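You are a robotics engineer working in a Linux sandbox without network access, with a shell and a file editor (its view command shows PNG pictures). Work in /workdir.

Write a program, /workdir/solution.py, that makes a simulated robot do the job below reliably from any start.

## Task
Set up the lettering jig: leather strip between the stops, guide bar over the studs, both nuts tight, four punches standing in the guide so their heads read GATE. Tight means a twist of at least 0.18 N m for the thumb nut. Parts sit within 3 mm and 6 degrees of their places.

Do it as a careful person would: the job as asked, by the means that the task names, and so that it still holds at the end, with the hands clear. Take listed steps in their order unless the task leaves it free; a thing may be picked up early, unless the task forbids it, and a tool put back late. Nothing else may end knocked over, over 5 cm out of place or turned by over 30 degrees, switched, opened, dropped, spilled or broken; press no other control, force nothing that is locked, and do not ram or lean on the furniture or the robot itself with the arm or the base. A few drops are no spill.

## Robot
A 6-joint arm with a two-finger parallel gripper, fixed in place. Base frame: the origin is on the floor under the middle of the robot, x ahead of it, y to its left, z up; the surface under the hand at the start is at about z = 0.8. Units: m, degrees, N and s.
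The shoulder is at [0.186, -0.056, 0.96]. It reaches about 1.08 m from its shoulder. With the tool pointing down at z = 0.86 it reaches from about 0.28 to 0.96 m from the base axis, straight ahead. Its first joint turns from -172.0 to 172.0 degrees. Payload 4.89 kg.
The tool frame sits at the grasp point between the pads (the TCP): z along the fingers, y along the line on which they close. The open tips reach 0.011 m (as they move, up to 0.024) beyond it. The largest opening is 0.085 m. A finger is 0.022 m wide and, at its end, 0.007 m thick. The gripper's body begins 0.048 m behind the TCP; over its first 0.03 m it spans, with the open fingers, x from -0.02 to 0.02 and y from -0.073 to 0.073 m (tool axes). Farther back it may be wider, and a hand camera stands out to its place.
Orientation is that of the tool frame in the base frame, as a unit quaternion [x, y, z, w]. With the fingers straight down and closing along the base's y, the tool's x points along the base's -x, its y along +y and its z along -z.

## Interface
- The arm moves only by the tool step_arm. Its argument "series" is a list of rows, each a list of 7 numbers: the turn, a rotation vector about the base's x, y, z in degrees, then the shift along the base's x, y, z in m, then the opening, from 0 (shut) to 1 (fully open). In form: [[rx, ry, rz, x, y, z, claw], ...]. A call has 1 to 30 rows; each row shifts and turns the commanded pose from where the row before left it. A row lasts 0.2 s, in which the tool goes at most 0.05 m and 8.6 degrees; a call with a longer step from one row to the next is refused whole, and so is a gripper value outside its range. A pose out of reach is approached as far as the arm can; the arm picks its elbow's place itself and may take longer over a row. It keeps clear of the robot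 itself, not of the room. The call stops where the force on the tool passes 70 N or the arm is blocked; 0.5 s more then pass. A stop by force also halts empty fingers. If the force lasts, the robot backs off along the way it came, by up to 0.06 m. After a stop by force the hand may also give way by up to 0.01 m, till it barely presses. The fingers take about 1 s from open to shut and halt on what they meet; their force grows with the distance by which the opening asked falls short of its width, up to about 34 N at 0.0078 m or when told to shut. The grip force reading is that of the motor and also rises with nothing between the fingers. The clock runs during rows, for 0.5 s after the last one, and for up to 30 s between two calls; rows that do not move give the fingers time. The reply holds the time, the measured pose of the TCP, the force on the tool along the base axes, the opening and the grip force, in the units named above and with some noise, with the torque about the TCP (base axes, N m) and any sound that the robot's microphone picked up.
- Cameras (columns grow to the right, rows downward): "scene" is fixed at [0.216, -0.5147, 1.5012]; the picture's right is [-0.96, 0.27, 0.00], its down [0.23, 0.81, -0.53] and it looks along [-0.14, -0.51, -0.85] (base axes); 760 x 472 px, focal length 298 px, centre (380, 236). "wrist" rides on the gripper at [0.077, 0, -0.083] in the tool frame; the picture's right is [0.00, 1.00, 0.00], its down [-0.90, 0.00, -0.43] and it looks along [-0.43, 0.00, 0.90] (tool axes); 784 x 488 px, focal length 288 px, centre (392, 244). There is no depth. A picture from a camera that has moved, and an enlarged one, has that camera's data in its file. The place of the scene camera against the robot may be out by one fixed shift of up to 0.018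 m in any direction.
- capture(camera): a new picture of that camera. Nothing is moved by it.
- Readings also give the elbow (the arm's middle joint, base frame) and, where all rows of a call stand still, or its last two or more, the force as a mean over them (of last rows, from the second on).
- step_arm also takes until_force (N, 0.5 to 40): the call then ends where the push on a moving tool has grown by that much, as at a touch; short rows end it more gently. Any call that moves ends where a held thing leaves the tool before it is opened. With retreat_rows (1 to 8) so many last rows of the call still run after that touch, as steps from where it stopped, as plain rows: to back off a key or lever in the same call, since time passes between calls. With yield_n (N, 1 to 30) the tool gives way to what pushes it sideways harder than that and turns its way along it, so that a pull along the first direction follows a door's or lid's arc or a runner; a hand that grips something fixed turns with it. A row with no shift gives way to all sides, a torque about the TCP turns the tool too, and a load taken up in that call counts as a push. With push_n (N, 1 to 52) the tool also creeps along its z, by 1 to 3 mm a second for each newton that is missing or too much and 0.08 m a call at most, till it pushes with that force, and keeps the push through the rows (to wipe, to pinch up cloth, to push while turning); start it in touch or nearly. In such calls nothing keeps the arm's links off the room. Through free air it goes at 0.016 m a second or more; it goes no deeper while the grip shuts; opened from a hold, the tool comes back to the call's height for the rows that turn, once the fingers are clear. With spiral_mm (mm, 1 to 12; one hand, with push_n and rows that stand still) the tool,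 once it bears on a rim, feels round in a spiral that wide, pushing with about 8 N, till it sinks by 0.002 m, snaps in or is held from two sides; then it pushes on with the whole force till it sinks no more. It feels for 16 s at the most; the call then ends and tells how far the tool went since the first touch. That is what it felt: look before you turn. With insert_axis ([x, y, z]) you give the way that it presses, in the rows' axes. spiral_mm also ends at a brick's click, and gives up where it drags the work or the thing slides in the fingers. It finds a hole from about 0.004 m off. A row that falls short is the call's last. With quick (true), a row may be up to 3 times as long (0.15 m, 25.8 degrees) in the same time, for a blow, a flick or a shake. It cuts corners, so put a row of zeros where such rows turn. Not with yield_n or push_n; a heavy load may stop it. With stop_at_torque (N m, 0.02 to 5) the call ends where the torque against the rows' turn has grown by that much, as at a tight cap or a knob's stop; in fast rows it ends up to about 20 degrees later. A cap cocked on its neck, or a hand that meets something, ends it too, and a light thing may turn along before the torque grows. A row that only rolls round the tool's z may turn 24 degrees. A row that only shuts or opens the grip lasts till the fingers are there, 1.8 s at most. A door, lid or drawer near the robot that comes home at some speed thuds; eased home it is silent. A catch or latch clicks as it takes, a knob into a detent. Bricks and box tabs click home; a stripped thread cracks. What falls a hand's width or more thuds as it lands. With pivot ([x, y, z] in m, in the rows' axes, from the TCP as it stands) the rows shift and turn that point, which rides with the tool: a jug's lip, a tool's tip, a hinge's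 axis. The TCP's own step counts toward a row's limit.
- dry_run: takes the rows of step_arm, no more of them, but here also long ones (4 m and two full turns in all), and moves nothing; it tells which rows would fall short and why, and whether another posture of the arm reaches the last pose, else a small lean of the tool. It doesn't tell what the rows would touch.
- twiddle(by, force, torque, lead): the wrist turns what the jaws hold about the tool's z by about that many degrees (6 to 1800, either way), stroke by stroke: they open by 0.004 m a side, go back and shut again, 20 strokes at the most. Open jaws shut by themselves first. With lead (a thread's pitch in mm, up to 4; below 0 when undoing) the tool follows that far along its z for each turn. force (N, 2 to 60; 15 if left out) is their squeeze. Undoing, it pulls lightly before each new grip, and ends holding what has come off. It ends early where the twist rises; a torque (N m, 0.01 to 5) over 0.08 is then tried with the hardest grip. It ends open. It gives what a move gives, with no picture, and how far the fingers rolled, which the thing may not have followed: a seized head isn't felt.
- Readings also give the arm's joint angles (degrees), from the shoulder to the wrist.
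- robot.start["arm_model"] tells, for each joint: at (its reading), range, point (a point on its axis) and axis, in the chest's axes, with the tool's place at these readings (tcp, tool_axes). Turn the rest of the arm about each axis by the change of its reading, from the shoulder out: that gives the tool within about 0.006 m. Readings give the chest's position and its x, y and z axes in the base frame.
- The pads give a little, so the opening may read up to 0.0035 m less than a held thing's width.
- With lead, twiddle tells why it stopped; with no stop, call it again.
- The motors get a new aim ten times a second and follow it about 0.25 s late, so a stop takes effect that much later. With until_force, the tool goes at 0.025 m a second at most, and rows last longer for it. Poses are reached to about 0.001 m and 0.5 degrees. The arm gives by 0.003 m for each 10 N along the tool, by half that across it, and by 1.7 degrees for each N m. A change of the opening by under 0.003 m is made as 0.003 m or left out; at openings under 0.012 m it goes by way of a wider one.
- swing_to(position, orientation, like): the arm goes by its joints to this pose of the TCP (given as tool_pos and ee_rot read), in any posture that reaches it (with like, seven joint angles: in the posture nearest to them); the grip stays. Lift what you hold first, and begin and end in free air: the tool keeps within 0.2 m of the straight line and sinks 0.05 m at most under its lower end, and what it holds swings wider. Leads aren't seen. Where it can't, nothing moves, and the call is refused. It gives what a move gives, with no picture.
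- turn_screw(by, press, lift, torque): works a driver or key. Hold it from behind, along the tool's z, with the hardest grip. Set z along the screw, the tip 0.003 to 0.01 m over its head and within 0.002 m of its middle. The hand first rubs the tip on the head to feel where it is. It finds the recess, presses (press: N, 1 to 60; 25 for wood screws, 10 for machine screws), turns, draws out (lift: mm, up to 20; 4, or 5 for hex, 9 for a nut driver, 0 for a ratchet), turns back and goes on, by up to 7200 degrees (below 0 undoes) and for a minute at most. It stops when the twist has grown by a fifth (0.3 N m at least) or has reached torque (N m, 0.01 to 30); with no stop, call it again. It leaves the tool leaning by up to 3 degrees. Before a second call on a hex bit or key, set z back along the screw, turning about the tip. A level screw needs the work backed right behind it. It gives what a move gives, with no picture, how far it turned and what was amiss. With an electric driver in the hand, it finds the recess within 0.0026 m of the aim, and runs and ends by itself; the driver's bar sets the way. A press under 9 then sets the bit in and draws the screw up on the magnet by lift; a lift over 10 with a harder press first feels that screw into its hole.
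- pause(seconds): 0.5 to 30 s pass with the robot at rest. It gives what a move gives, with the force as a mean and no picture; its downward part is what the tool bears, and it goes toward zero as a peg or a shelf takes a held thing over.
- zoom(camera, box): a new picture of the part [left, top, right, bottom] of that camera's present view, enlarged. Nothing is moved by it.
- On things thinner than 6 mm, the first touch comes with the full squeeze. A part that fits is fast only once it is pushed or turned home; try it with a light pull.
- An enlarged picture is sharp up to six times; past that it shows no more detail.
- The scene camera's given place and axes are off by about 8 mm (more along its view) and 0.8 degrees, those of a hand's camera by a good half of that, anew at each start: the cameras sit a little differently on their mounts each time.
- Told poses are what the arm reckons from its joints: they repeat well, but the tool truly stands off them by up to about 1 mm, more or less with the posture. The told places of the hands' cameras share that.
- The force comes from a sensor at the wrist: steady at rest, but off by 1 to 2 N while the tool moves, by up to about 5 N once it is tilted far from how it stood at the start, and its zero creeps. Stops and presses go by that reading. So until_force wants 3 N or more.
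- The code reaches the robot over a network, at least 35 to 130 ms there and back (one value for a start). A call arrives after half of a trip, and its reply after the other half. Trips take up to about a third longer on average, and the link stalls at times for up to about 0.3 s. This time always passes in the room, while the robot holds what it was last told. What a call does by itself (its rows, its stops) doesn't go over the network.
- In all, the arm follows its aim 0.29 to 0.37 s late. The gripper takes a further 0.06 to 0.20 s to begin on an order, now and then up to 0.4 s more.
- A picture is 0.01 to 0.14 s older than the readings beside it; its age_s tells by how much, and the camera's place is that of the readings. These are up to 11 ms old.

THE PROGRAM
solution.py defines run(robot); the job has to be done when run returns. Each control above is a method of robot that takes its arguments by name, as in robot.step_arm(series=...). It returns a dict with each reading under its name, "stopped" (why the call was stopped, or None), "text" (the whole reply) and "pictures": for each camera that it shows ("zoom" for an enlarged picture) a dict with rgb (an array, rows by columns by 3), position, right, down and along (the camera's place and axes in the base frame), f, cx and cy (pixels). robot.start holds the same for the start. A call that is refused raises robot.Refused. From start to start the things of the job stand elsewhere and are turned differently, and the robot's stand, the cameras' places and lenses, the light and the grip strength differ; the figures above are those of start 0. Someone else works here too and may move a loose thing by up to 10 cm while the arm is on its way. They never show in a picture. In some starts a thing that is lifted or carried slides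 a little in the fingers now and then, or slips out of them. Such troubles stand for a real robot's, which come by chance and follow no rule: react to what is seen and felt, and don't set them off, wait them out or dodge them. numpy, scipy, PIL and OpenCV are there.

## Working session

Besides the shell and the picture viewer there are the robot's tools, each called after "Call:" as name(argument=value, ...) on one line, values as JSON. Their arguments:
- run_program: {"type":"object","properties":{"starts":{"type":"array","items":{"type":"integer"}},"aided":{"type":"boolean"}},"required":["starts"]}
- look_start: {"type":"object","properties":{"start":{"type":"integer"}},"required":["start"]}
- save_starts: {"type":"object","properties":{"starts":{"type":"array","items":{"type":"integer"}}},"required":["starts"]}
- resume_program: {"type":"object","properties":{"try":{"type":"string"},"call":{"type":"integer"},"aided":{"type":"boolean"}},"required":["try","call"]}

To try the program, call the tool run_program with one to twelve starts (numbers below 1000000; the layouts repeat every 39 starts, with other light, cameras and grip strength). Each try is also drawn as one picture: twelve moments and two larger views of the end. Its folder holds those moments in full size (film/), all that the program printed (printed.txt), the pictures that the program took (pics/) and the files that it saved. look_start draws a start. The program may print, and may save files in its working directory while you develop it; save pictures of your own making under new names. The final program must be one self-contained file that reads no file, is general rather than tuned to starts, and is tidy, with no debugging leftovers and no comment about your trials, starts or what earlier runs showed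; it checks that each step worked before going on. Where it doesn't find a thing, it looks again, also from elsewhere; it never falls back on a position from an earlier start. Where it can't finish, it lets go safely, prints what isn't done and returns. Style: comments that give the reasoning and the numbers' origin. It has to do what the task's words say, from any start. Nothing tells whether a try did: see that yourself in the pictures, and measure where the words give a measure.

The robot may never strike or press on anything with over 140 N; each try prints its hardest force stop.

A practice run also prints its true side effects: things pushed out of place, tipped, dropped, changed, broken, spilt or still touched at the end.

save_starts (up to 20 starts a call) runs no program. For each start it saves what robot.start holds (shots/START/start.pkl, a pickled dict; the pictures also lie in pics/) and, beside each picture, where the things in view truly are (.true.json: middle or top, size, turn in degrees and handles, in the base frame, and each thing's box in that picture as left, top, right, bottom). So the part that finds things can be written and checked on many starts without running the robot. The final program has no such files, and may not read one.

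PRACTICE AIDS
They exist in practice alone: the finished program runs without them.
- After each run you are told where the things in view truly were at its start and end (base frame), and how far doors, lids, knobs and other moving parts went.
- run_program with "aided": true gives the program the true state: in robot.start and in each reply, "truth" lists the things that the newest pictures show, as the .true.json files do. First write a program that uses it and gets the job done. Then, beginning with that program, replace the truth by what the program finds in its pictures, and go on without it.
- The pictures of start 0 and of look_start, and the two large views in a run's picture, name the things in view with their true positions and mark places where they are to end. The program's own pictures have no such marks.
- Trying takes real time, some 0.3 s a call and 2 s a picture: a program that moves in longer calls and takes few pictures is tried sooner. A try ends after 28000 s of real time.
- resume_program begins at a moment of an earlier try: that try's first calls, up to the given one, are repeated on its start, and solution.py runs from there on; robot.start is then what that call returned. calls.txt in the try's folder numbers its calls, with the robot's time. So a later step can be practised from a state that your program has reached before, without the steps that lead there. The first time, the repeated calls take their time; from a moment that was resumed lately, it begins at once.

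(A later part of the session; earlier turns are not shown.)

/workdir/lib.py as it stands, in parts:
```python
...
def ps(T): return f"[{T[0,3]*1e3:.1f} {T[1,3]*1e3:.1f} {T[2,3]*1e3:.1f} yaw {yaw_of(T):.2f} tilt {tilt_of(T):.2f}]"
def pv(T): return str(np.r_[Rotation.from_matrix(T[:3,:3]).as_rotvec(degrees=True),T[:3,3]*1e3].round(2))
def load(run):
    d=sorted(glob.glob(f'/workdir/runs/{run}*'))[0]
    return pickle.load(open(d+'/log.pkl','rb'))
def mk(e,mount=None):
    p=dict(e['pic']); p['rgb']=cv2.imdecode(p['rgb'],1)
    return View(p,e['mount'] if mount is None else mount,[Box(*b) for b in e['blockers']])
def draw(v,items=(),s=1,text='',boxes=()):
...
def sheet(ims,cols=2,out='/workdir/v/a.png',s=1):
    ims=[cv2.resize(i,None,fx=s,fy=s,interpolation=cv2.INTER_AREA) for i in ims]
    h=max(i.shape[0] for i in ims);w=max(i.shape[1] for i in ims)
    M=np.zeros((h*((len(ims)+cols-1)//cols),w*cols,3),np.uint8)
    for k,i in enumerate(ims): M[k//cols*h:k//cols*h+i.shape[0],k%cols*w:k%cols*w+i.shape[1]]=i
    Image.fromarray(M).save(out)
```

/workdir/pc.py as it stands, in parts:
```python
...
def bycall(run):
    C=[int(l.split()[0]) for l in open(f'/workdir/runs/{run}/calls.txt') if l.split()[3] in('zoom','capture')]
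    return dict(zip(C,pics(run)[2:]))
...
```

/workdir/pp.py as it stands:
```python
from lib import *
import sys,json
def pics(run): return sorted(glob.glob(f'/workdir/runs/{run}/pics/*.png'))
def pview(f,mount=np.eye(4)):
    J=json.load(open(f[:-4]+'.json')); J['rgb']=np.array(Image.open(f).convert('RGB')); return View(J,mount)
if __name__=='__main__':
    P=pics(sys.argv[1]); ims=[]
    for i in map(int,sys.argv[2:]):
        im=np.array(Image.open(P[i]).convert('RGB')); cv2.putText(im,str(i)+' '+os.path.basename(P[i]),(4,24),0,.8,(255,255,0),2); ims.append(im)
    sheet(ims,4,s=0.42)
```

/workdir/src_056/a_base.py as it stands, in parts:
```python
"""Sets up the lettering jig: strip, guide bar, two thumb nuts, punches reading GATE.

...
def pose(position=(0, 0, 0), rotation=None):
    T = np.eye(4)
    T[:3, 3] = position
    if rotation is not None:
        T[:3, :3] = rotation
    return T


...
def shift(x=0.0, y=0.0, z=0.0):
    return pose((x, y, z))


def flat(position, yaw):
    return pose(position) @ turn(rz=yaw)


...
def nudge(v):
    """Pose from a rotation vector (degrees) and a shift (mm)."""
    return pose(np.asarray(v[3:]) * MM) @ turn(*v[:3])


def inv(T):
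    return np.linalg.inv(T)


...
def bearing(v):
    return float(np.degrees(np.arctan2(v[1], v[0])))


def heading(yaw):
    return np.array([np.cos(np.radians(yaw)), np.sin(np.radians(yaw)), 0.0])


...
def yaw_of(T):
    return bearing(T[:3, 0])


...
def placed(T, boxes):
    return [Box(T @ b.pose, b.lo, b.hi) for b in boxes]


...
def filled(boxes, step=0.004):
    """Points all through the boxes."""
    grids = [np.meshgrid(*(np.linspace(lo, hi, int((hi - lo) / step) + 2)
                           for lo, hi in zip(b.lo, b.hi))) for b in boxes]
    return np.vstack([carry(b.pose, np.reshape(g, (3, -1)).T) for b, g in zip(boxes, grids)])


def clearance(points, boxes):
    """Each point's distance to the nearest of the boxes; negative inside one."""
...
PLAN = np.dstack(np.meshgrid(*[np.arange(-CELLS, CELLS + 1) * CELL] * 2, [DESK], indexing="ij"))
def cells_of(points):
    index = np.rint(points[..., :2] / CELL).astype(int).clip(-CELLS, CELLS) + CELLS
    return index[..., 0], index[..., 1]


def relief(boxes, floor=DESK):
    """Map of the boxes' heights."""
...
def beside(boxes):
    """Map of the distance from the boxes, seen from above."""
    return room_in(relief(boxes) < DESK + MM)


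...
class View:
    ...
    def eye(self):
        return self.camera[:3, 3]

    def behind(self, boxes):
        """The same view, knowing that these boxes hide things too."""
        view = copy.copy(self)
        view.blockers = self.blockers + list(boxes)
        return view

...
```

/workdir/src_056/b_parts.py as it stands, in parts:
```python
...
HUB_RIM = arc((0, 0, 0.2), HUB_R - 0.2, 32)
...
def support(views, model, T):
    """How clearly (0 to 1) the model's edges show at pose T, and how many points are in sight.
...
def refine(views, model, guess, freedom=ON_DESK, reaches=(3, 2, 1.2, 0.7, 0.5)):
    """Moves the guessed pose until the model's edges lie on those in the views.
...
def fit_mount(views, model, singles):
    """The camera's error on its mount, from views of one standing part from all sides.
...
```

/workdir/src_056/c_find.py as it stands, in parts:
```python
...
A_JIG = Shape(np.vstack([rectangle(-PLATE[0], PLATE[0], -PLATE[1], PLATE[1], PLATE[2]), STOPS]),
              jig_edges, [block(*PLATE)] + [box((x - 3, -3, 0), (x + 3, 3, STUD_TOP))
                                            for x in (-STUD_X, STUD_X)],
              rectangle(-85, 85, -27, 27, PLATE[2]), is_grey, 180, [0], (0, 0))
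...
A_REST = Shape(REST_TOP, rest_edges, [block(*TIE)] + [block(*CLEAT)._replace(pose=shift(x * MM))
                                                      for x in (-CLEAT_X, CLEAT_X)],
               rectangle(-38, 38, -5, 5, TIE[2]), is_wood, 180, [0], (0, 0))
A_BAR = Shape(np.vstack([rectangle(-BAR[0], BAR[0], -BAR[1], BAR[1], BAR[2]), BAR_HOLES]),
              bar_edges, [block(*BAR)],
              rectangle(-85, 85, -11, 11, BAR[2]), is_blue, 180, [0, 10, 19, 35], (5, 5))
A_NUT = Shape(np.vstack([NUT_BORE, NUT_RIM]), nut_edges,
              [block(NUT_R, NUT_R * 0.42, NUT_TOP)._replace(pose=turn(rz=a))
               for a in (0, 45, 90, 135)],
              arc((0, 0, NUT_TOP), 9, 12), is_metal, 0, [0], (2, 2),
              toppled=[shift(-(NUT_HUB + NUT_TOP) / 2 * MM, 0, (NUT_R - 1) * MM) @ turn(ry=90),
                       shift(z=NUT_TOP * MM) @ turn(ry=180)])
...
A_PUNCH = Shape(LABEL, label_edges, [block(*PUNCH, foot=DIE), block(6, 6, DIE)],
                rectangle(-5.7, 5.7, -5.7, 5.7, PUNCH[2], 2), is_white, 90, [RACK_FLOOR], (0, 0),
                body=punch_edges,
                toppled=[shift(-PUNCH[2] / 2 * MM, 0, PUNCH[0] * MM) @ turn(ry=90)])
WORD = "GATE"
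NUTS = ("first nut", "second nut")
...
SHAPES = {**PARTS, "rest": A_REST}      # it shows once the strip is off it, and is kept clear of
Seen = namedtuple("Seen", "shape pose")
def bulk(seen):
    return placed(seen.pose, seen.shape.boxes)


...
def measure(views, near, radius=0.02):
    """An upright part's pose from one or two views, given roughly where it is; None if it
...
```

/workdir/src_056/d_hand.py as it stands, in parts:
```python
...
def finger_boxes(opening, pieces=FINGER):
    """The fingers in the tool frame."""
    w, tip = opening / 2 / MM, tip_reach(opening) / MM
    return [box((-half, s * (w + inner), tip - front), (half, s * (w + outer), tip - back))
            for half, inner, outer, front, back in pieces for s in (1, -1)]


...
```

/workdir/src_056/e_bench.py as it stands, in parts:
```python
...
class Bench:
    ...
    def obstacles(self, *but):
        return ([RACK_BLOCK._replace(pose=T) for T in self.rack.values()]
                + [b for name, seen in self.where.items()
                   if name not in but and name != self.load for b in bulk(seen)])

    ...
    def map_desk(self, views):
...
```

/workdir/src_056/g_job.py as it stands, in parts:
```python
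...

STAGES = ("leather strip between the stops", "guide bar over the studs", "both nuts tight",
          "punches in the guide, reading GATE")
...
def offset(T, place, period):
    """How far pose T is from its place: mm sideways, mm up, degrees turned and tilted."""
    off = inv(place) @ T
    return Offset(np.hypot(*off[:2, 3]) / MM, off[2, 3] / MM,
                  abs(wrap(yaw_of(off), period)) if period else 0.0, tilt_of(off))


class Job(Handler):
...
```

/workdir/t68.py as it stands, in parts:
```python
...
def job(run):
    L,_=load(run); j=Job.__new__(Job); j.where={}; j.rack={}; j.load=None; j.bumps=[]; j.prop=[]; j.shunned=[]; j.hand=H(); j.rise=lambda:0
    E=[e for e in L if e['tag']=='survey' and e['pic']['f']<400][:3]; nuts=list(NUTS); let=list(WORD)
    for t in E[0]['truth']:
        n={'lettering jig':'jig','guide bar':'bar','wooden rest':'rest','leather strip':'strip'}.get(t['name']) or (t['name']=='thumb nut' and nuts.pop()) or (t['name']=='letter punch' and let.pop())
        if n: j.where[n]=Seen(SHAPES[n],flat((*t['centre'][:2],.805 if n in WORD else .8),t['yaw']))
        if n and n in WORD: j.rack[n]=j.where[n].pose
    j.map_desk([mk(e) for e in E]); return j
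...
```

View /workdir/runs/056_start199/film.png

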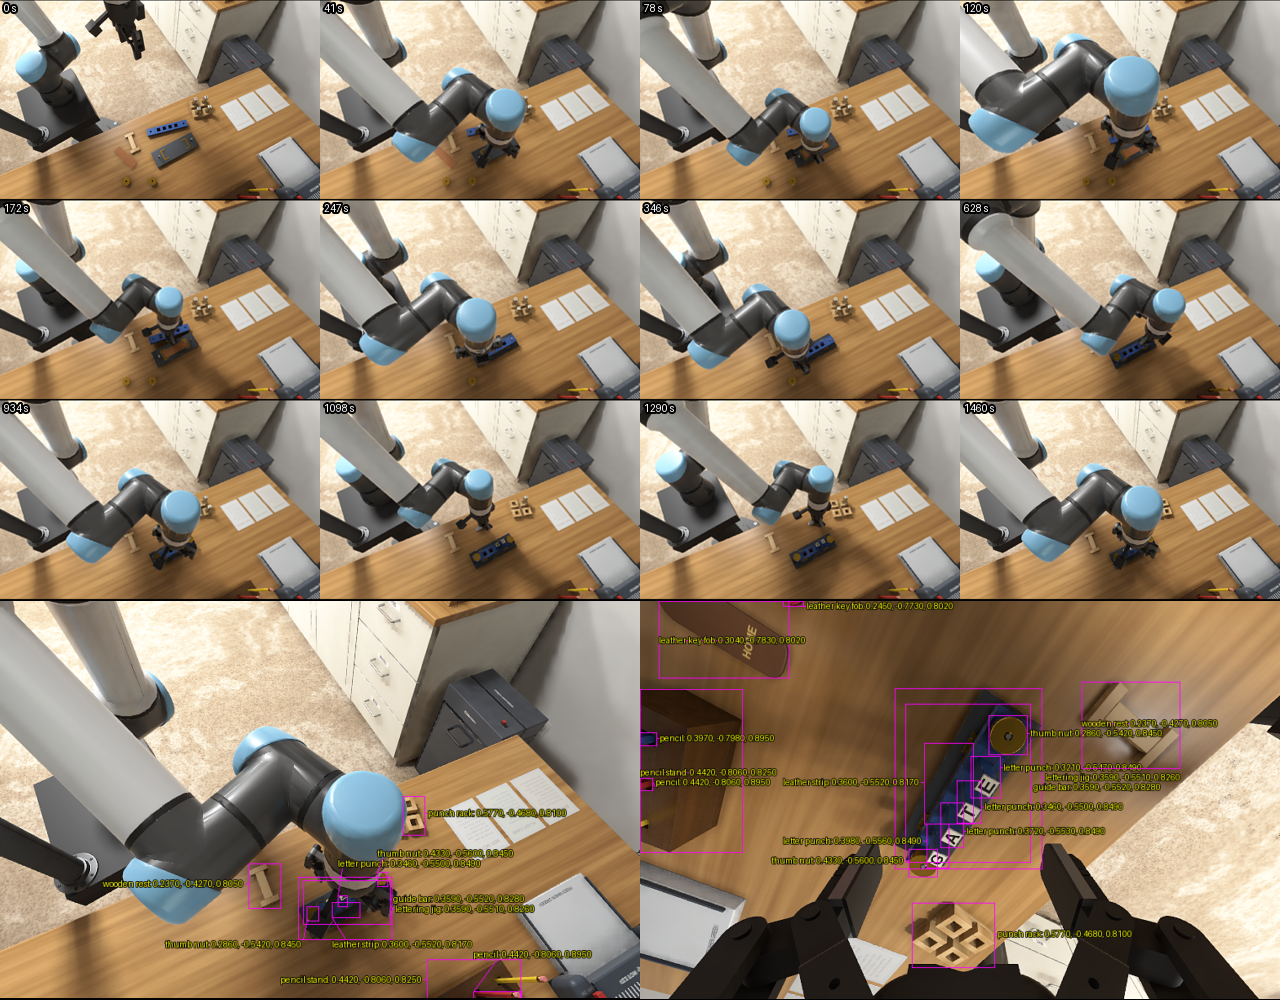

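```bash
cd /workdir && sed -n 60,215p runs/056_start199/calls.txt | awk '{printf "%s:%s%s ",$1,$2,substr($4,1,1)}'; echo; ls runs/056_start199/pics | head -30 | tr '\n' ' '
```

```text
60:83.5s 61:83.6z 62:86.1s 63:86.2z 64:87.6s 65:87.7z 66:90.3s 67:90.3z 68:94.1s 69:94.2z 70:98.7s 71:98.8z 72:102.1s 73:103.6s 74:106.5s 75:108.0s 76:109.4s 77:111.3s 78:111.4z 79:113.5s 80:115.0s 81:116.1s 82:117.8s 83:119.8s 84:119.9z 85:123.2s 86:123.3z 87:126.6s 88:126.7z 89:134.3s 90:134.4z 91:137.0s 92:137.1z 93:140.3s 94:140.3c 95:141.1z 96:143.1s 97:143.2c 98:145.7s 99:145.8c 100:149.0s 101:149.1z 102:151.6s 103:151.7z 104:153.1s 105:153.2z 106:155.8s 107:155.8z 108:158.2s 109:158.3z 110:162.8s 111:162.9z 112:166.1s 113:167.6s 114:170.5s 115:172.0s 116:173.6s 117:175.5s 118:175.6z 119:178.2s 120:179.7s 121:179.8z 122:180.8s 123:185.8s 124:187.3s 125:188.6s 126:190.3s 127:192.1s 128:192.2z 129:194.7s 130:194.8z 131:196.2s 132:196.3z 133:198.9s 134:198.9z 135:202.4s 136:202.4z 137:205.0s 138:205.1z 139:207.3s 140:209.0s 141:212.0s 142:213.1s 143:214.6s 144:216.1s 145:218.1s 146:218.2z 147:221.7s 148:223.3s 149:223.3z 150:224.3s 151:225.4s 152:226.6s 153:227.9s 154:229.4s 155:232.7s 156:234.1s 157:235.2s 158:236.9s 159:238.8s 160:238.9z 161:241.4s 162:241.5z 163:244.5s 164:244.6z 165:247.2s 166:247.3z 167:249.3s 168:251.0s 169:252.3s 170:253.4s 171:254.6s 172:255.7s 173:257.2s 174:258.8s 175:260.7s 176:260.8z 177:262.8s 178:264.3s 179:264.3z 180:269.0s 181:269.1z 182:270.3s 183:273.9s 184:275.0s 185:276.1s 186:277.5s 187:279.0s 188:281.5s 189:281.6z 190:284.1s 191:284.2z 192:285.6s 193:285.7z 194:288.2s 195:288.3z 196:290.9s 197:291.0z 198:293.5s 199:293.6z 200:295.9s 201:297.4s 202:300.3s 203:301.5s 204:303.0s 205:304.5s 206:306.4s 207:306.5z 208:310.5s 209:312.0s 210:312.1z 211:313.1s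 212:314.2s 213:315.3s 214:316.4s 215:317.5s 
000_scene.json 000_scene.png 000_wrist.json 000_wrist.png 002_wrist.json 002_wrist.png 003_zoom.json 003_zoom.png 006_zoom.json 006_zoom.png 008_zoom.json 008_zoom.png 011_zoom.json 011_zoom.png 013_zoom.json 013_zoom.png 016_wrist.json 016_wrist.png 017_zoom.json 017_zoom.png 018_zoom.json 018_zoom.png 019_zoom.json 019_zoom.png 020_zoom.json 020_zoom.png 021_zoom.json 021_zoom.png 022_zoom.json 022_zoom.png 
```

```bash
cd /workdir && cat > pz.py <<'E'
from pp import *
run=sys.argv[1]
C=[int(l.split()[0]) for l in open(f'/workdir/runs/{run}/calls.txt') if l.split()[3]=='zoom']
Z=sorted(glob.glob(f'/workdir/runs/{run}/pics/*zoom.png'),key=lambda f:int(os.path.basename(f).split('_')[0])); print(len(C),len(Z))
B=dict(zip(C,Z)); ims=[]
for i in C:
    if int(sys.argv[2])<=i<=int(sys.argv[3]):
        im=np.array(Image.open(B[i]).convert('RGB')); cv2.putText(im,str(i),(4,30),0,1,(255,255,0),2); ims.append(im)
sheet(ims[:30],6,s=0.3)
E
python3 pz.py 056_start199 78 200
```

```text
210 210
```

View /workdir/v/a.png

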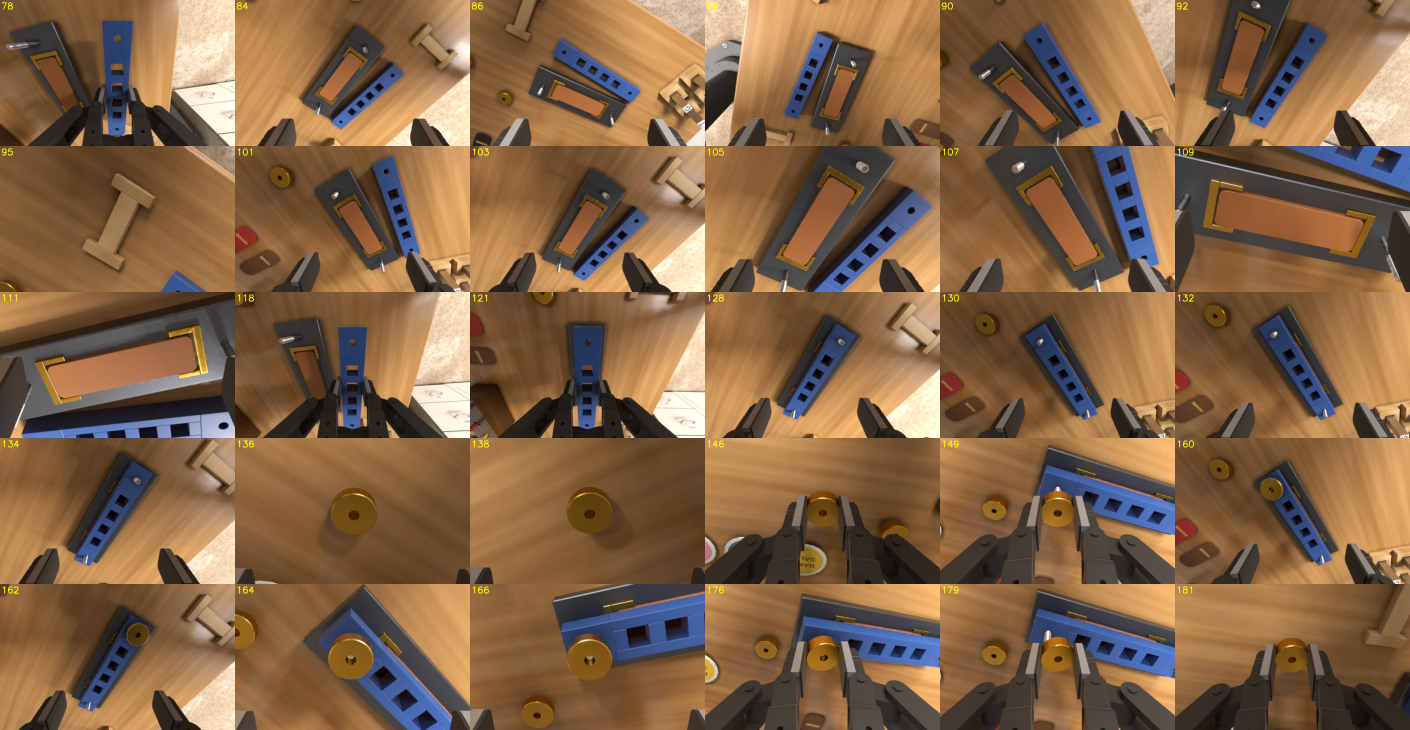

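```bash
cd /workdir && cat > t71.py <<'E'
from pp import *
def zooms(run):
    C=[int(l.split()[0]) for l in open(f'/workdir/runs/{run}/calls.txt') if l.split()[3]=='zoom']
    Z=sorted(glob.glob(f'/workdir/runs/{run}/pics/*zoom.png'),key=lambda f:int(os.path.basename(f).split('_')[0]))
    return dict(zip(C,Z))
def calib(B,bar):
    V=[pview(B[k]) for k in list(B)[1:5]]; S=[measure([v],Seen(A_BAR,bar),.05).pose for v in V]
    m,T,e=fit_mount(V,bar_edges,S); print('mount',pv(m),e,ps(T)); return m
if __name__=='__main__':
    B=zooms('056_start199'); m=calib(B,flat((.395,-.46,.8),160)); V=lambda *k:[pview(B[i],m) for i in k]
    J=flat((.369,-.552,.8),-8); ims=[]
    for k in ((101,103),(128,130),(132,134),(160,162),(191,193)):
        s=measure(V(*k),Seen(A_BAR,shift(z=.019)@J) if k[0]>110 else Seen(A_JIG,J)); print(k,s and ps(s.pose))
    for k in ((164,166),(160,162)):
      for z in (.0435,.047,.05):
        s=measure(V(*k),Seen(A_NUT,J@shift(-.074,0,z))); print(k,z,s and ps(s.pose),s and support(V(*k),nut_edges,s.pose))
      ims+=[draw(v,[(nut_edges,s.pose)]) for v in V(*k)]
    print(ps(J@shift(-.074,0,z)))
    for k in (149,176,179):
        v=V(k)[0]; ims.append(draw(v,[(bar_edges,shift(z=.019)@J),(jig_edges,J)]))
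    sheet(ims[:2]+ims[4:],3,s=.6)
E
python3 t71.py
```

```text
mount [ 0.17  0.03  0.06 -0.51 -1.14 -7.79] 0.16442706923855013 [394.9 -460.0 800.0 yaw 160.06 tilt 0.00]
(101, 103) [368.5 -552.4 800.3 yaw -7.73 tilt 0.00]
(128, 130) [367.5 -552.2 819.5 yaw -7.80 tilt 0.30]
(132, 134) [367.5 -552.2 819.4 yaw -7.82 tilt 0.09]
(160, 162) [367.5 -552.9 819.2 yaw -7.58 tilt 0.16]
(191, 193) [358.9 -551.8 819.4 yaw -7.19 tilt 0.31]
(164, 166) 0.0435 [295.0 -543.3 842.5 yaw -10.06 tilt 0.57] (0.946285605430603, 212)
(164, 166) 0.047 [295.0 -543.3 842.5 yaw -10.14 tilt 0.60] (0.9460702538490295, 212)
(164, 166) 0.05 [295.0 -543.3 842.5 yaw -9.98 tilt 0.62] (0.9467780590057373, 212)
(160, 162) 0.0435 [294.7 -542.7 843.4 yaw -7.80 tilt 0.87] (0.9591407775878906, 212)
(160, 162) 0.047 [294.8 -542.7 843.4 yaw -7.87 tilt 0.86] (0.9591686129570007, 212)
(160, 162) 0.05 [294.7 -542.7 843.5 yaw -7.89 tilt 0.84] (0.9589783549308777, 212)
[295.7 -541.7 850.0 yaw -8.00 tilt 0.00]
```

View /workdir/v/a.png

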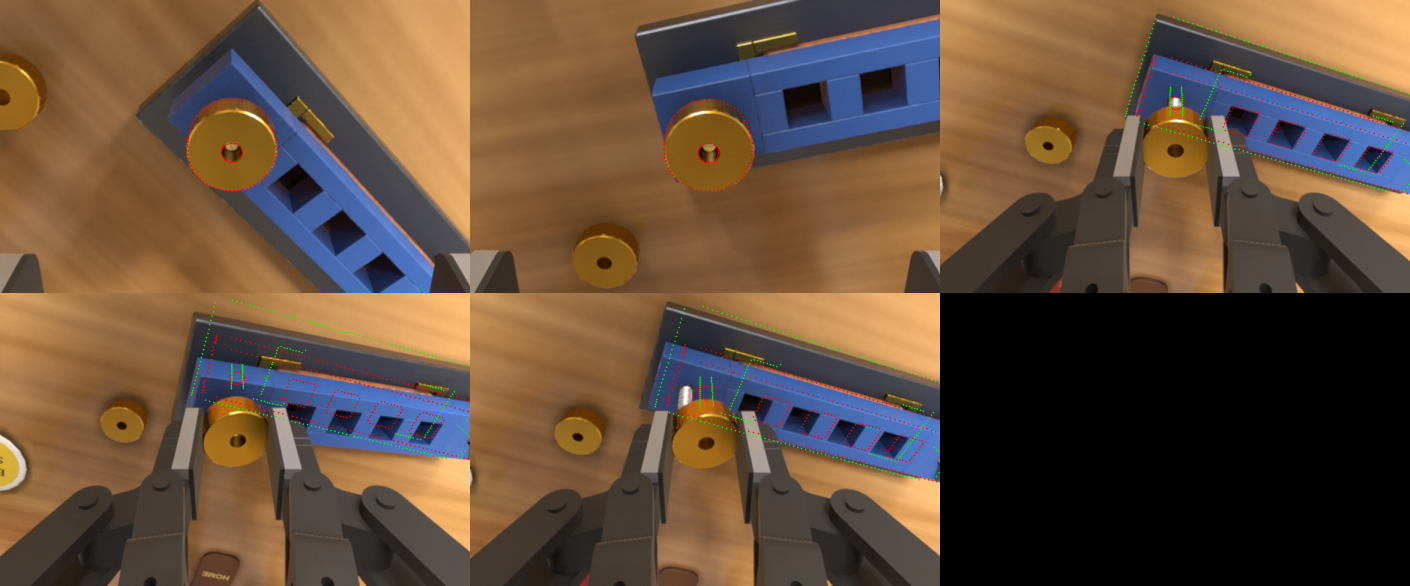

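```bash
cd /workdir && cat > t72.py <<'E'
from t71 import *
B=zooms('056_start199'); m=calib(B,flat((.395,-.46,.8),160))
J=flat((.3685,-.5524,.8003),-7.73); bar=Seen(A_BAR,flat((.3675,-.5522,.8194),-7.8)); nut=Seen(A_NUT,flat((.295,-.543,.843),0))
cam=None
def V(ks,bl,op=.085):
    global cam
    out=[]
    for k in ks:
        v=pview(B[k],m)
        C=pose((.077,0,-.083),Rotation.from_matrix(np.column_stack([[0,1,0],[-.9,0,-.43],[-.43,0,.9]])).as_matrix())
        out.append(v.behind(bl+placed(v.told@inv(C),finger_boxes(op))))
    return out
ims=[]
for k,bl in (((128,130),bulk(bar)),((160,162),bulk(bar)+bulk(nut))):
    vs=V(k,bl); s=measure(vs,Seen(A_JIG,J)); print(k,s and ps(s.pose),s and support(vs,jig_edges,s.pose))
    f=refine(vs,jig_edges,J,A_JIG.freedom); print('  from near',ps(f.pose),f.support)
    ims+=[draw(v,[(jig_edges,s.pose)]) for v in vs]; 
    print(offset(flat((.295,-.5433,.8425),0),flat((*s.pose[:2,3],.8),yaw_of(s.pose))@shift(-.074,0,.037),0))
vs=V((164,166),bulk(bar)+bulk(Seen(A_JIG,J))); s=measure(vs,nut); print(ps(s.pose),support(vs,nut_edges,s.pose))
f=refine(vs,nut_edges,nut.pose,A_NUT.freedom); print(ps(f.pose),f.support,support(vs,lambda _:HUB_RIM,f.pose@A_NUT.flip))
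ims+=[draw(v,[(HUB_RIM,f.pose@A_NUT.flip)],s=3)[490:978,780:1564] for v in vs]
sheet(ims,3,s=.6)
E
python3 t72.py
```

```text
mount [ 0.17  0.03  0.06 -0.51 -1.14 -7.79] 0.16442706923855013 [394.9 -460.0 800.0 yaw 160.06 tilt 0.00]
(128, 130) [368.5 -552.4 799.9 yaw -7.78 tilt 0.00] (0.9085618853569031, 422)
  from near [368.5 -552.4 799.9 yaw -7.79 tilt 0.00] 0.9082891941070557
Offset(aside=np.float64(0.9467641678771875), up=np.float64(5.499999999999949), turned=0.0, tilted=0.0)
(160, 162) [368.4 -552.9 799.6 yaw -7.57 tilt 0.00] (0.8750540018081665, 392)
  from near [368.4 -552.9 799.6 yaw -7.57 tilt 0.00] 0.8750540018081665
Offset(aside=np.float64(0.1322303467328269), up=np.float64(5.499999999999949), turned=0.0, tilted=0.0)
[295.0 -543.4 842.4 yaw -3.03 tilt 0.67] (0.9450272917747498, 212)
[295.0 -543.4 842.4 yaw -3.03 tilt 0.67] 0.9450272917747498 (0.01784682273864746, 64)
```

```bash
cd /workdir && ls runs/056_start199; cat > t73.py <<'E'
from t71 import *
B=zooms('056_start199'); m=calib(B,flat((.395,-.46,.8),160))
C=pose((.077,0,-.083),Rotation.from_matrix(np.column_stack([[0,1,0],[-.9,0,-.43],[-.43,0,.9]])).as_matrix())
n=lambda f:int(os.path.basename(f).split('_')[0])
for f in sorted(pics('056_start199'),key=n):
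    if n(B[138])<=n(f)<=n(B[210])+14 and 'scene' not in f:
        print(os.path.basename(f),[k for k in B if B[k]==f],ps(pview(f).told@inv(C)))
E
python3 t73.py; python3 pz.py 056_start199 179 262
```

```text
calls.txt
film
film.png
pics
printed.txt
solution.py
mount [ 0.17  0.03  0.06 -0.51 -1.14 -7.79] 0.16442706923855013 [394.9 -460.0 800.0 yaw 160.06 tilt 0.00]
164_zoom.png [138] [144.3 -548.0 887.4 yaw 55.10 tilt 179.75]
173_zoom.png [146] [146.8 -543.0 858.4 yaw 89.86 tilt 179.80]
177_zoom.png [149] [295.1 -543.2 885.1 yaw 100.39 tilt 179.83]
189_zoom.png [160] [355.1 -541.8 930.2 yaw 142.26 tilt 179.99]
191_zoom.png [162] [353.4 -558.9 931.2 yaw -157.89 tilt 179.90]
193_zoom.png [164] [298.3 -546.0 929.0 yaw 130.34 tilt 179.96]
196_zoom.png [166] [294.3 -546.2 929.1 yaw 70.11 tilt 179.97]
207_zoom.png [176] [294.8 -543.6 902.4 yaw 97.64 tilt 179.61]
210_zoom.png [179] [294.4 -544.0 887.3 yaw 100.20 tilt 179.07]
212_zoom.png [181] [134.7 -455.0 861.2 yaw 89.87 tilt 178.72]
221_zoom.png [189] [355.2 -541.7 930.3 yaw 142.59 tilt 179.72]
223_zoom.png [191] [352.6 -559.3 930.5 yaw -157.58 tilt 179.65]
225_zoom.png [193] [344.7 -556.9 947.6 yaw -157.05 tilt 179.81]
227_zoom.png [195] [346.7 -541.0 947.7 yaw 142.79 tilt 179.88]
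230_zoom.png [197] [138.2 -458.4 887.4 yaw 112.74 tilt 179.63]
232_zoom.png [199] [133.4 -458.6 887.6 yaw 52.50 tilt 179.59]
241_zoom.png [207] [134.6 -455.7 859.2 yaw 88.13 tilt 179.69]
244_zoom.png [210] [285.2 -543.2 885.8 yaw 99.34 tilt 179.29]
258_zoom.png [223] [345.6 -541.2 931.4 yaw 143.05 tilt 179.84]
210 210
```

```bash
cd /workdir && cat >> t72.py <<'E'
print('----')
rng=np.random.default_rng(0)
for i in range(12):
    near=Seen(A_NUT,flat((.295,-.5432,.8416),100)@nudge(rng.normal(size=6)*[1,1,0,.7,.7,1]))
    s=measure(vs,near); print(ps(near.pose),s and ps(s.pose),s and '%.3f'%support(vs,nut_edges,s.pose)[0],s and clearance(filled(bulk(s)),bulk(Seen(A_JIG,J))[:1]).min())
E
python3 t72.py | tail -13
```

```text
----
[295.4 -543.1 842.0 yaw 100.00 tilt 0.18] [294.9 -543.4 842.4 yaw 96.64 tilt 0.74] 0.943 0.02692488816165607
[295.6 -544.0 841.6 yaw 100.01 tilt 1.61] [294.9 -543.4 842.4 yaw 96.83 tilt 0.70] 0.944 0.02693204410208662
[295.5 -543.6 841.3 yaw 100.00 tilt 2.34] [295.0 -543.4 842.4 yaw 97.25 tilt 0.71] 0.944 0.02694236900115267
[295.3 -542.2 842.0 yaw 100.00 tilt 1.12] [294.9 -543.5 842.4 yaw 98.01 tilt 1.25] 0.945 0.026829241896195746
[295.4 -543.8 841.8 yaw 100.00 tilt 0.91] [294.9 -543.4 842.4 yaw 96.45 tilt 0.74] 0.943 0.026912278695780292
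[294.8 -542.9 842.0 yaw 100.00 tilt 1.03] [295.0 -543.4 842.4 yaw 96.65 tilt 0.68] 0.943 0.02693074983291245
[295.7 -542.0 843.1 yaw 100.00 tilt 0.67] [295.0 -543.3 842.4 yaw 96.29 tilt 0.37] 0.943 0.026974760089473096
[294.0 -543.6 843.6 yaw 100.01 tilt 1.56] [294.8 -543.5 842.5 yaw 101.17 tilt 1.46] 0.944 0.026802850838741024
[295.1 -544.0 842.3 yaw 100.02 tilt 2.23] [294.7 -543.6 842.4 yaw 101.73 tilt 1.83] 0.946 0.026660510234177162
[295.7 -542.6 840.9 yaw 100.00 tilt 1.35] [294.9 -543.4 842.4 yaw 96.62 tilt 0.74] 0.943 0.02689722112796468
[294.8 -543.6 841.3 yaw 100.00 tilt 1.25] [295.0 -543.3 842.4 yaw 97.19 tilt 0.66] 0.944 0.026954369341790754
[295.2 -544.7 842.3 yaw 100.02 tilt 2.06] [294.8 -543.5 842.5 yaw 101.37 tilt 1.77] 0.945 0.02669258379374652
```

```bash
cd /workdir && cat > t74.py <<'E'
from t71 import *
import json
run='056_start204'
B=zooms(run); m=calib(B,flat((.571,-.455,.8),-51))
C=pose((.077,0,-.083),Rotation.from_matrix(np.column_stack([[0,1,0],[-.9,0,-.43],[-.43,0,.9]])).as_matrix())
n=lambda f:int(os.path.basename(f).split('_')[0])
W=[f for f in sorted(pics(run),key=n) if 'wrist' in f]; print([os.path.basename(f) for f in W][:14],len(W))
ims=[]
j=Job.__new__(Job); j.rack={}; j.load=None
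j.where={'jig':Seen(A_JIG,flat((.504,-.576,.8),167)),'bar':Seen(A_BAR,flat((.571,-.455,.8),-51)),'first nut':Seen(A_NUT,flat((.352,-.594,.8),0)),'second nut':Seen(A_NUT,flat((.291,-.445,.8),0)),'rest':Seen(A_REST,flat((.382,-.439,.8),-125))}
for l,p in zip(WORD,((.671,-.623),(.685,-.577),(.717,-.637),(.731,-.59))): j.where[l]=Seen(A_PUNCH,flat((*p,.805),164)); j.rack[l]=j.where[l].pose
hi=[f for f in W[1:] if pview(f).eye[2]>1.17]; print([os.path.basename(f) for f in hi])
for fs in (hi[1:4],hi[4:7]):
    V=[pview(f,m) for f in fs]; V=[v.behind(placed(v.told@inv(C),finger_boxes(.085))) for v in V]
    j.map_desk(V); d=j.desk
    im=np.zeros(PLAN.shape,np.uint8); im[d.bare]=(200,160,100); im[d.tall]=(200,0,0); im[d.depth==0]=(0,0,150); im[relief(j.obstacles())>.801]=(255,255,255)
    ims+=[cv2.resize(draw(v),None,fx=.45,fy=.45) for v in V]+[np.ascontiguousarray(im[300:680,40:400])]
sheet(ims,4)
E
python3 t74.py
```

```text
mount [ 0.11 -0.09 -0.02 -4.61  4.27 -2.37] 0.1442768710095213 [570.3 -454.7 800.0 yaw -51.31 tilt 0.00]
['000_wrist.png', '002_wrist.png', '016_wrist.png', '027_wrist.png', '030_wrist.png', '100_wrist.png', '103_wrist.png', '105_wrist.png'] 8
['002_wrist.png', '016_wrist.png', '027_wrist.png', '030_wrist.png', '100_wrist.png', '103_wrist.png', '105_wrist.png']
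```

View /workdir/v/a.png

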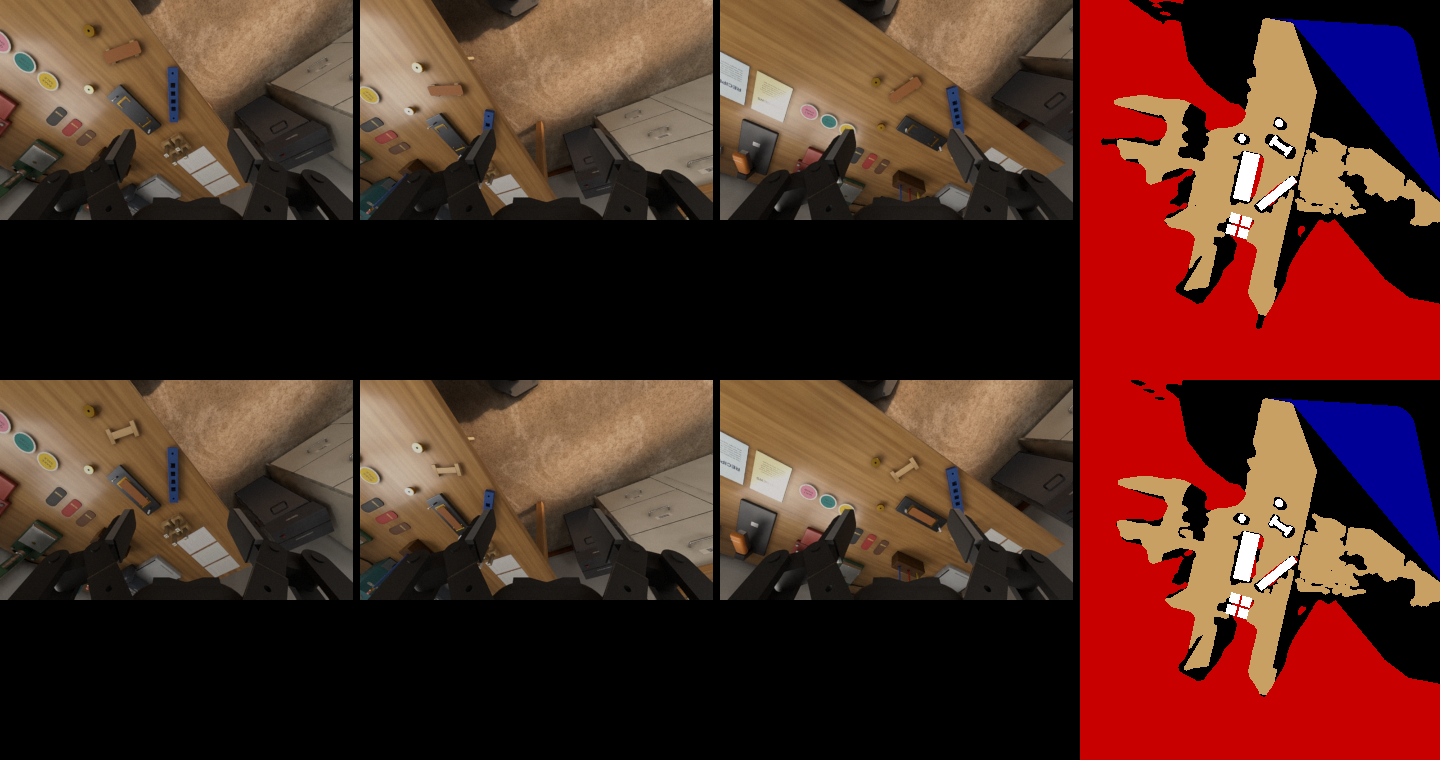

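```bash
cd /workdir && ls runs/*/log.pkl | cut -d/ -f2 | cut -d_ -f1 | uniq -c | tr '\n' ';'; cat > t75.py <<'E'
from lib import *
import sys,time
def surveys():
    seen=set()
    for f in sorted(glob.glob('runs/0[3-5]*/log.pkl'))[::-1]:
        run=f.split('/')[1]; st=run.split('start')[1]
        if st in seen: continue
        try: L,T0=pickle.load(open(f,'rb'))
        except Exception: continue
        E=[e for e in L if e['tag']=='survey' and e['pic']['f']<400][:3]
        if len(E)<3 or not E[0].get('truth'): continue
        T={}
        for e in E[::-1]:
            for t in e['truth']: T[t['name'],tuple(t['centre'])]=t
        ref=[t for e in L for t in e['truth'] or [] if t['name']=='pencil stand']
        if not ref: continue
        seen.add(st); yield run,[{k:e[k] for k in('pic','mount','blockers')} for e in E],list(T.values()),ref[0]
if __name__=='__main__':
    S=list(surveys()); pickle.dump(S,open('/tmp/surveys.pkl','wb')); print(len(S))
E
timeout 570 python3 t75.py
```

```text
      1 005;      6 007;      1 008;      1 011;      5 018;      4 019;      1 020;      1 021;      1 022;      1 023;      5 024;      4 025;      4 026;      8 027;     12 028;      8 029;      7 030;      8 031;      1 032;      6 033;     12 034;      8 035;     12 036;     12 048;     12 049;      6 052;      1 053;      1 054;      1 055;67
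```

```bash
cd /workdir && cat > t76.py <<'E'
from lib import *
import sys,time
def mkjob(truth):
    j=Job.__new__(Job); j.where={}; j.rack={}; j.load=None; nuts=list(NUTS); let=list(WORD)
    for t in truth:
        n={'lettering jig':'jig','guide bar':'bar','leather strip':'strip'}.get(t['name']) or (t['name']=='thumb nut' and nuts and nuts.pop()) or (t['name']=='letter punch' and let and let.pop())
        if n: j.where[n]=Seen(SHAPES[n],flat((*t['centre'][:2],.805 if n in WORD else .8),t['yaw']))
        if n and n in WORD: j.rack[n]=j.where[n].pose
    return j
def show(j,txt,line=None):
    d=j.desk; im=np.zeros(PLAN.shape,np.uint8); im[d.bare]=(200,160,100); im[d.tall]=(200,0,0); im[d.depth==0]=(0,0,150); im[relief(j.obstacles())>.801]=(255,255,255)
    if line is not None: im[line]=(0,255,0)
    im=np.ascontiguousarray(im[310:660,60:360]); cv2.putText(im,txt,(3,20),0,.7,(255,255,0),2); return im
if __name__=='__main__':
  ims=[]; t0=time.time()
  for run,E,truth,ref in pickle.load(open('/tmp/surveys.pkl','rb')):
    j=mkjob(truth); j.map_desk([mk(e) for e in E]); d=j.desk
    n=heading(ref['yaw']+90); n*=np.sign(n@ref['centre']); true=(PLAN-ref['centre'])@n+.42
    c=cells_of(j.where['jig'].pose[:3,3]); near=beside(j.obstacles())<.03
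    print(run[9:],'err %.0f'%((d.depth[c]-true[c])*1e3),'beyond',(d.bare&(true<-.02)).sum(),'tallnear',(d.tall&near).sum(),'bare',d.bare.sum(),'edge %.3f'%(n@ref['centre']-.42),'%.0f'%bearing(n),end=' | ')
    ims.append(show(j,run[9:],np.abs(true)<.003))
  sheet(ims,12,s=.38); print(time.time()-t0)
E
timeout 570 python3 t76.py
```

```text
181 err 32 beyond 93 tallnear 11 bare 25614 edge 0.415 -102 | 182 err 27 beyond 75 tallnear 0 bare 25171 edge 0.341 -87 | 191 err 40 beyond 237 tallnear 0 bare 23101 edge 0.426 -79 | 190 err 38 beyond 235 tallnear 0 bare 20195 edge 0.247 -11 | 188 err 38 beyond 167 tallnear 36 bare 23422 edge 0.261 -93 | 187 err 41 beyond 147 tallnear 0 bare 24311 edge 0.433 -79 | 1152 err 44 beyond 90 tallnear 0 bare 29068 edge 0.393 -100 | 1127 err 39 beyond 163 tallnear 0 bare 24727 edge 0.426 -79 | 1121 err 30 beyond 92 tallnear 0 bare 24810 edge 0.396 -105 | 1111 err 38 beyond 117 tallnear 0 bare 28862 edge 0.413 -102 | 1108 err 40 beyond 276 tallnear 0 bare 20723 edge 0.250 9 | 1103 err 38 beyond 134 tallnear 0 bare 19159 edge 0.257 13 | 1076 err 42 beyond 235 tallnear 0 bare 22506 edge 0.282 -76 | 1064 err 41 beyond 234 tallnear 0 bare 22109 edge 0.257 13 | 1047 err 27 beyond 7 tallnear 41 bare 27618 edge 0.377 -86 | 1021 err 31 beyond 118 tallnear 0 bare 27215 edge 0.315 -101 | 1009 err 39 beyond 253 tallnear 0 bare 19441 edge 0.247 -11 | 1001 err 45 beyond 250 tallnear 15 bare 23281 edge 0.341 -87 | 167 err 38 beyond 103 tallnear 0 bare 18607 edge 0.256 13 | 1159 err 31 beyond 133 tallnear 53 bare 27709 edge 0.426 -75 | 1134 err 43 beyond 277 tallnear 0 bare 29623 edge 0.446 -102 | 1131 err 31 beyond 112 tallnear 0 bare 27914 edge 0.389 -102 | 1099 err 46 beyond 224 tallnear 0 bare 26255 edge 0.315 -101 | 1089 err 42 beyond 267 tallnear 0 bare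 26538 edge 0.421 -88 | 1086 err 29 beyond 50 tallnear 0 bare 28289 edge 0.377 -86 | 1062 err 29 beyond 125 tallnear 0 bare 28190 edge 0.262 -103 | 1045 err 44 beyond 63 tallnear 0 bare 30207 edge 0.433 -79 | 1030 err 40 beyond 210 tallnear 0 bare 22419 edge 0.250 9 | 1017 err 40 beyond 246 tallnear 0 bare 24017 edge 0.446 -102 | 1000 err 39 beyond 52 tallnear 42 bare 25366 edge 0.415 -102 | 141 err 38 beyond 139 tallnear 0 bare 26578 edge 0.330 -101 | 140 err 40 beyond 218 tallnear 0 bare 24793 edge 0.282 -76 | 139 err 44 beyond 352 tallnear 0 bare 25591 edge 0.391 -95 | 138 err 29 beyond 35 tallnear 0 bare 24000 edge 0.393 -100 | 137 err 44 beyond 312 tallnear 0 bare 22329 edge 0.374 -91 | 136 err 46 beyond 190 tallnear 0 bare 29093 edge 0.413 -102 | 135 err 42 beyond 227 tallnear 0 bare 26010 edge 0.341 -86 | 134 err 38 beyond 178 tallnear 0 bare 20942 edge 0.266 14 | 133 err 41 beyond 163 tallnear 0 bare 17922 edge 0.250 9 | 132 err 24 beyond 50 tallnear 0 bare 25878 edge 0.316 -93 | 131 err 47 beyond 229 tallnear 0 bare 20219 edge 0.441 -80 | 130 err 39 beyond 135 tallnear 0 bare 24882 edge 0.288 -99 | 93 err 40 beyond 289 tallnear 0 bare 23170 edge 0.316 -93 | 77 err 25 beyond 20 tallnear 0 bare 27693 edge 0.267 -97 | 76 err 26 beyond 52 tallnear 0 bare 22499 edge 0.308 -83 | 75 err 31 beyond 50 tallnear 0 bare 28761 edge 0.421 -88 | 66 err 43 beyond 285 tallnear 0 bare 26604 edge 0.397 -83 | 64 err 32 beyond 38 tallnear 0 bare 23399 edge 0.415 -102 | 127 err 20 beyond 71 tallnear 0 bare 19122 edge 0.246 -6 | 10 err 36 beyond 236 tallnear 0 bare 22348 edge 0.246 -6 | 88 err 32 beyond 188 tallnear 0 bare 21140 edge 0.246 -6 | 74 err 37 beyond 176 tallnear 0 bare 23230 edge 0.426 -79 | 73 err 39 beyond 212 tallnear 0 bare 20237 edge 0.247 -11 | 72 err 23 beyond 3 tallnear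 0 bare 28577 edge 0.377 -86 | 71 err 34 beyond 135 tallnear 2 bare 28723 edge 0.261 -93 | 70 err 43 beyond 155 tallnear 0 bare 26312 edge 0.433 -79 | 69 err 42 beyond 276 tallnear 0 bare 30311 edge 0.332 -102 | 65 err 45 beyond 328 tallnear 0 bare 25440 edge 0.341 -87 | 62 err 25 beyond 77 tallnear 0 bare 23233 edge 0.282 -76 | 56 err 42 beyond 240 tallnear 0 bare 20481 edge 0.266 14 | 54 err 40 beyond 330 tallnear 0 bare 28366 edge 0.316 -93 | 29 err 31 beyond 113 tallnear 0 bare 27382 edge 0.395 -105 | 24 err 26 beyond 67 tallnear 0 bare 22833 edge 0.330 -101 | 12 err 32 beyond 31 tallnear 0 bare 17683 edge 0.278 -78 | 57 err 26 beyond 80 tallnear 0 bare 22679 edge 0.341 -86 | 9 err 41 beyond 254 tallnear 0 bare 27123 edge 0.263 -103 | 44 err 35 beyond 92 tallnear 0 bare 29321 edge 0.442 -94 | 54.96393537521362
```

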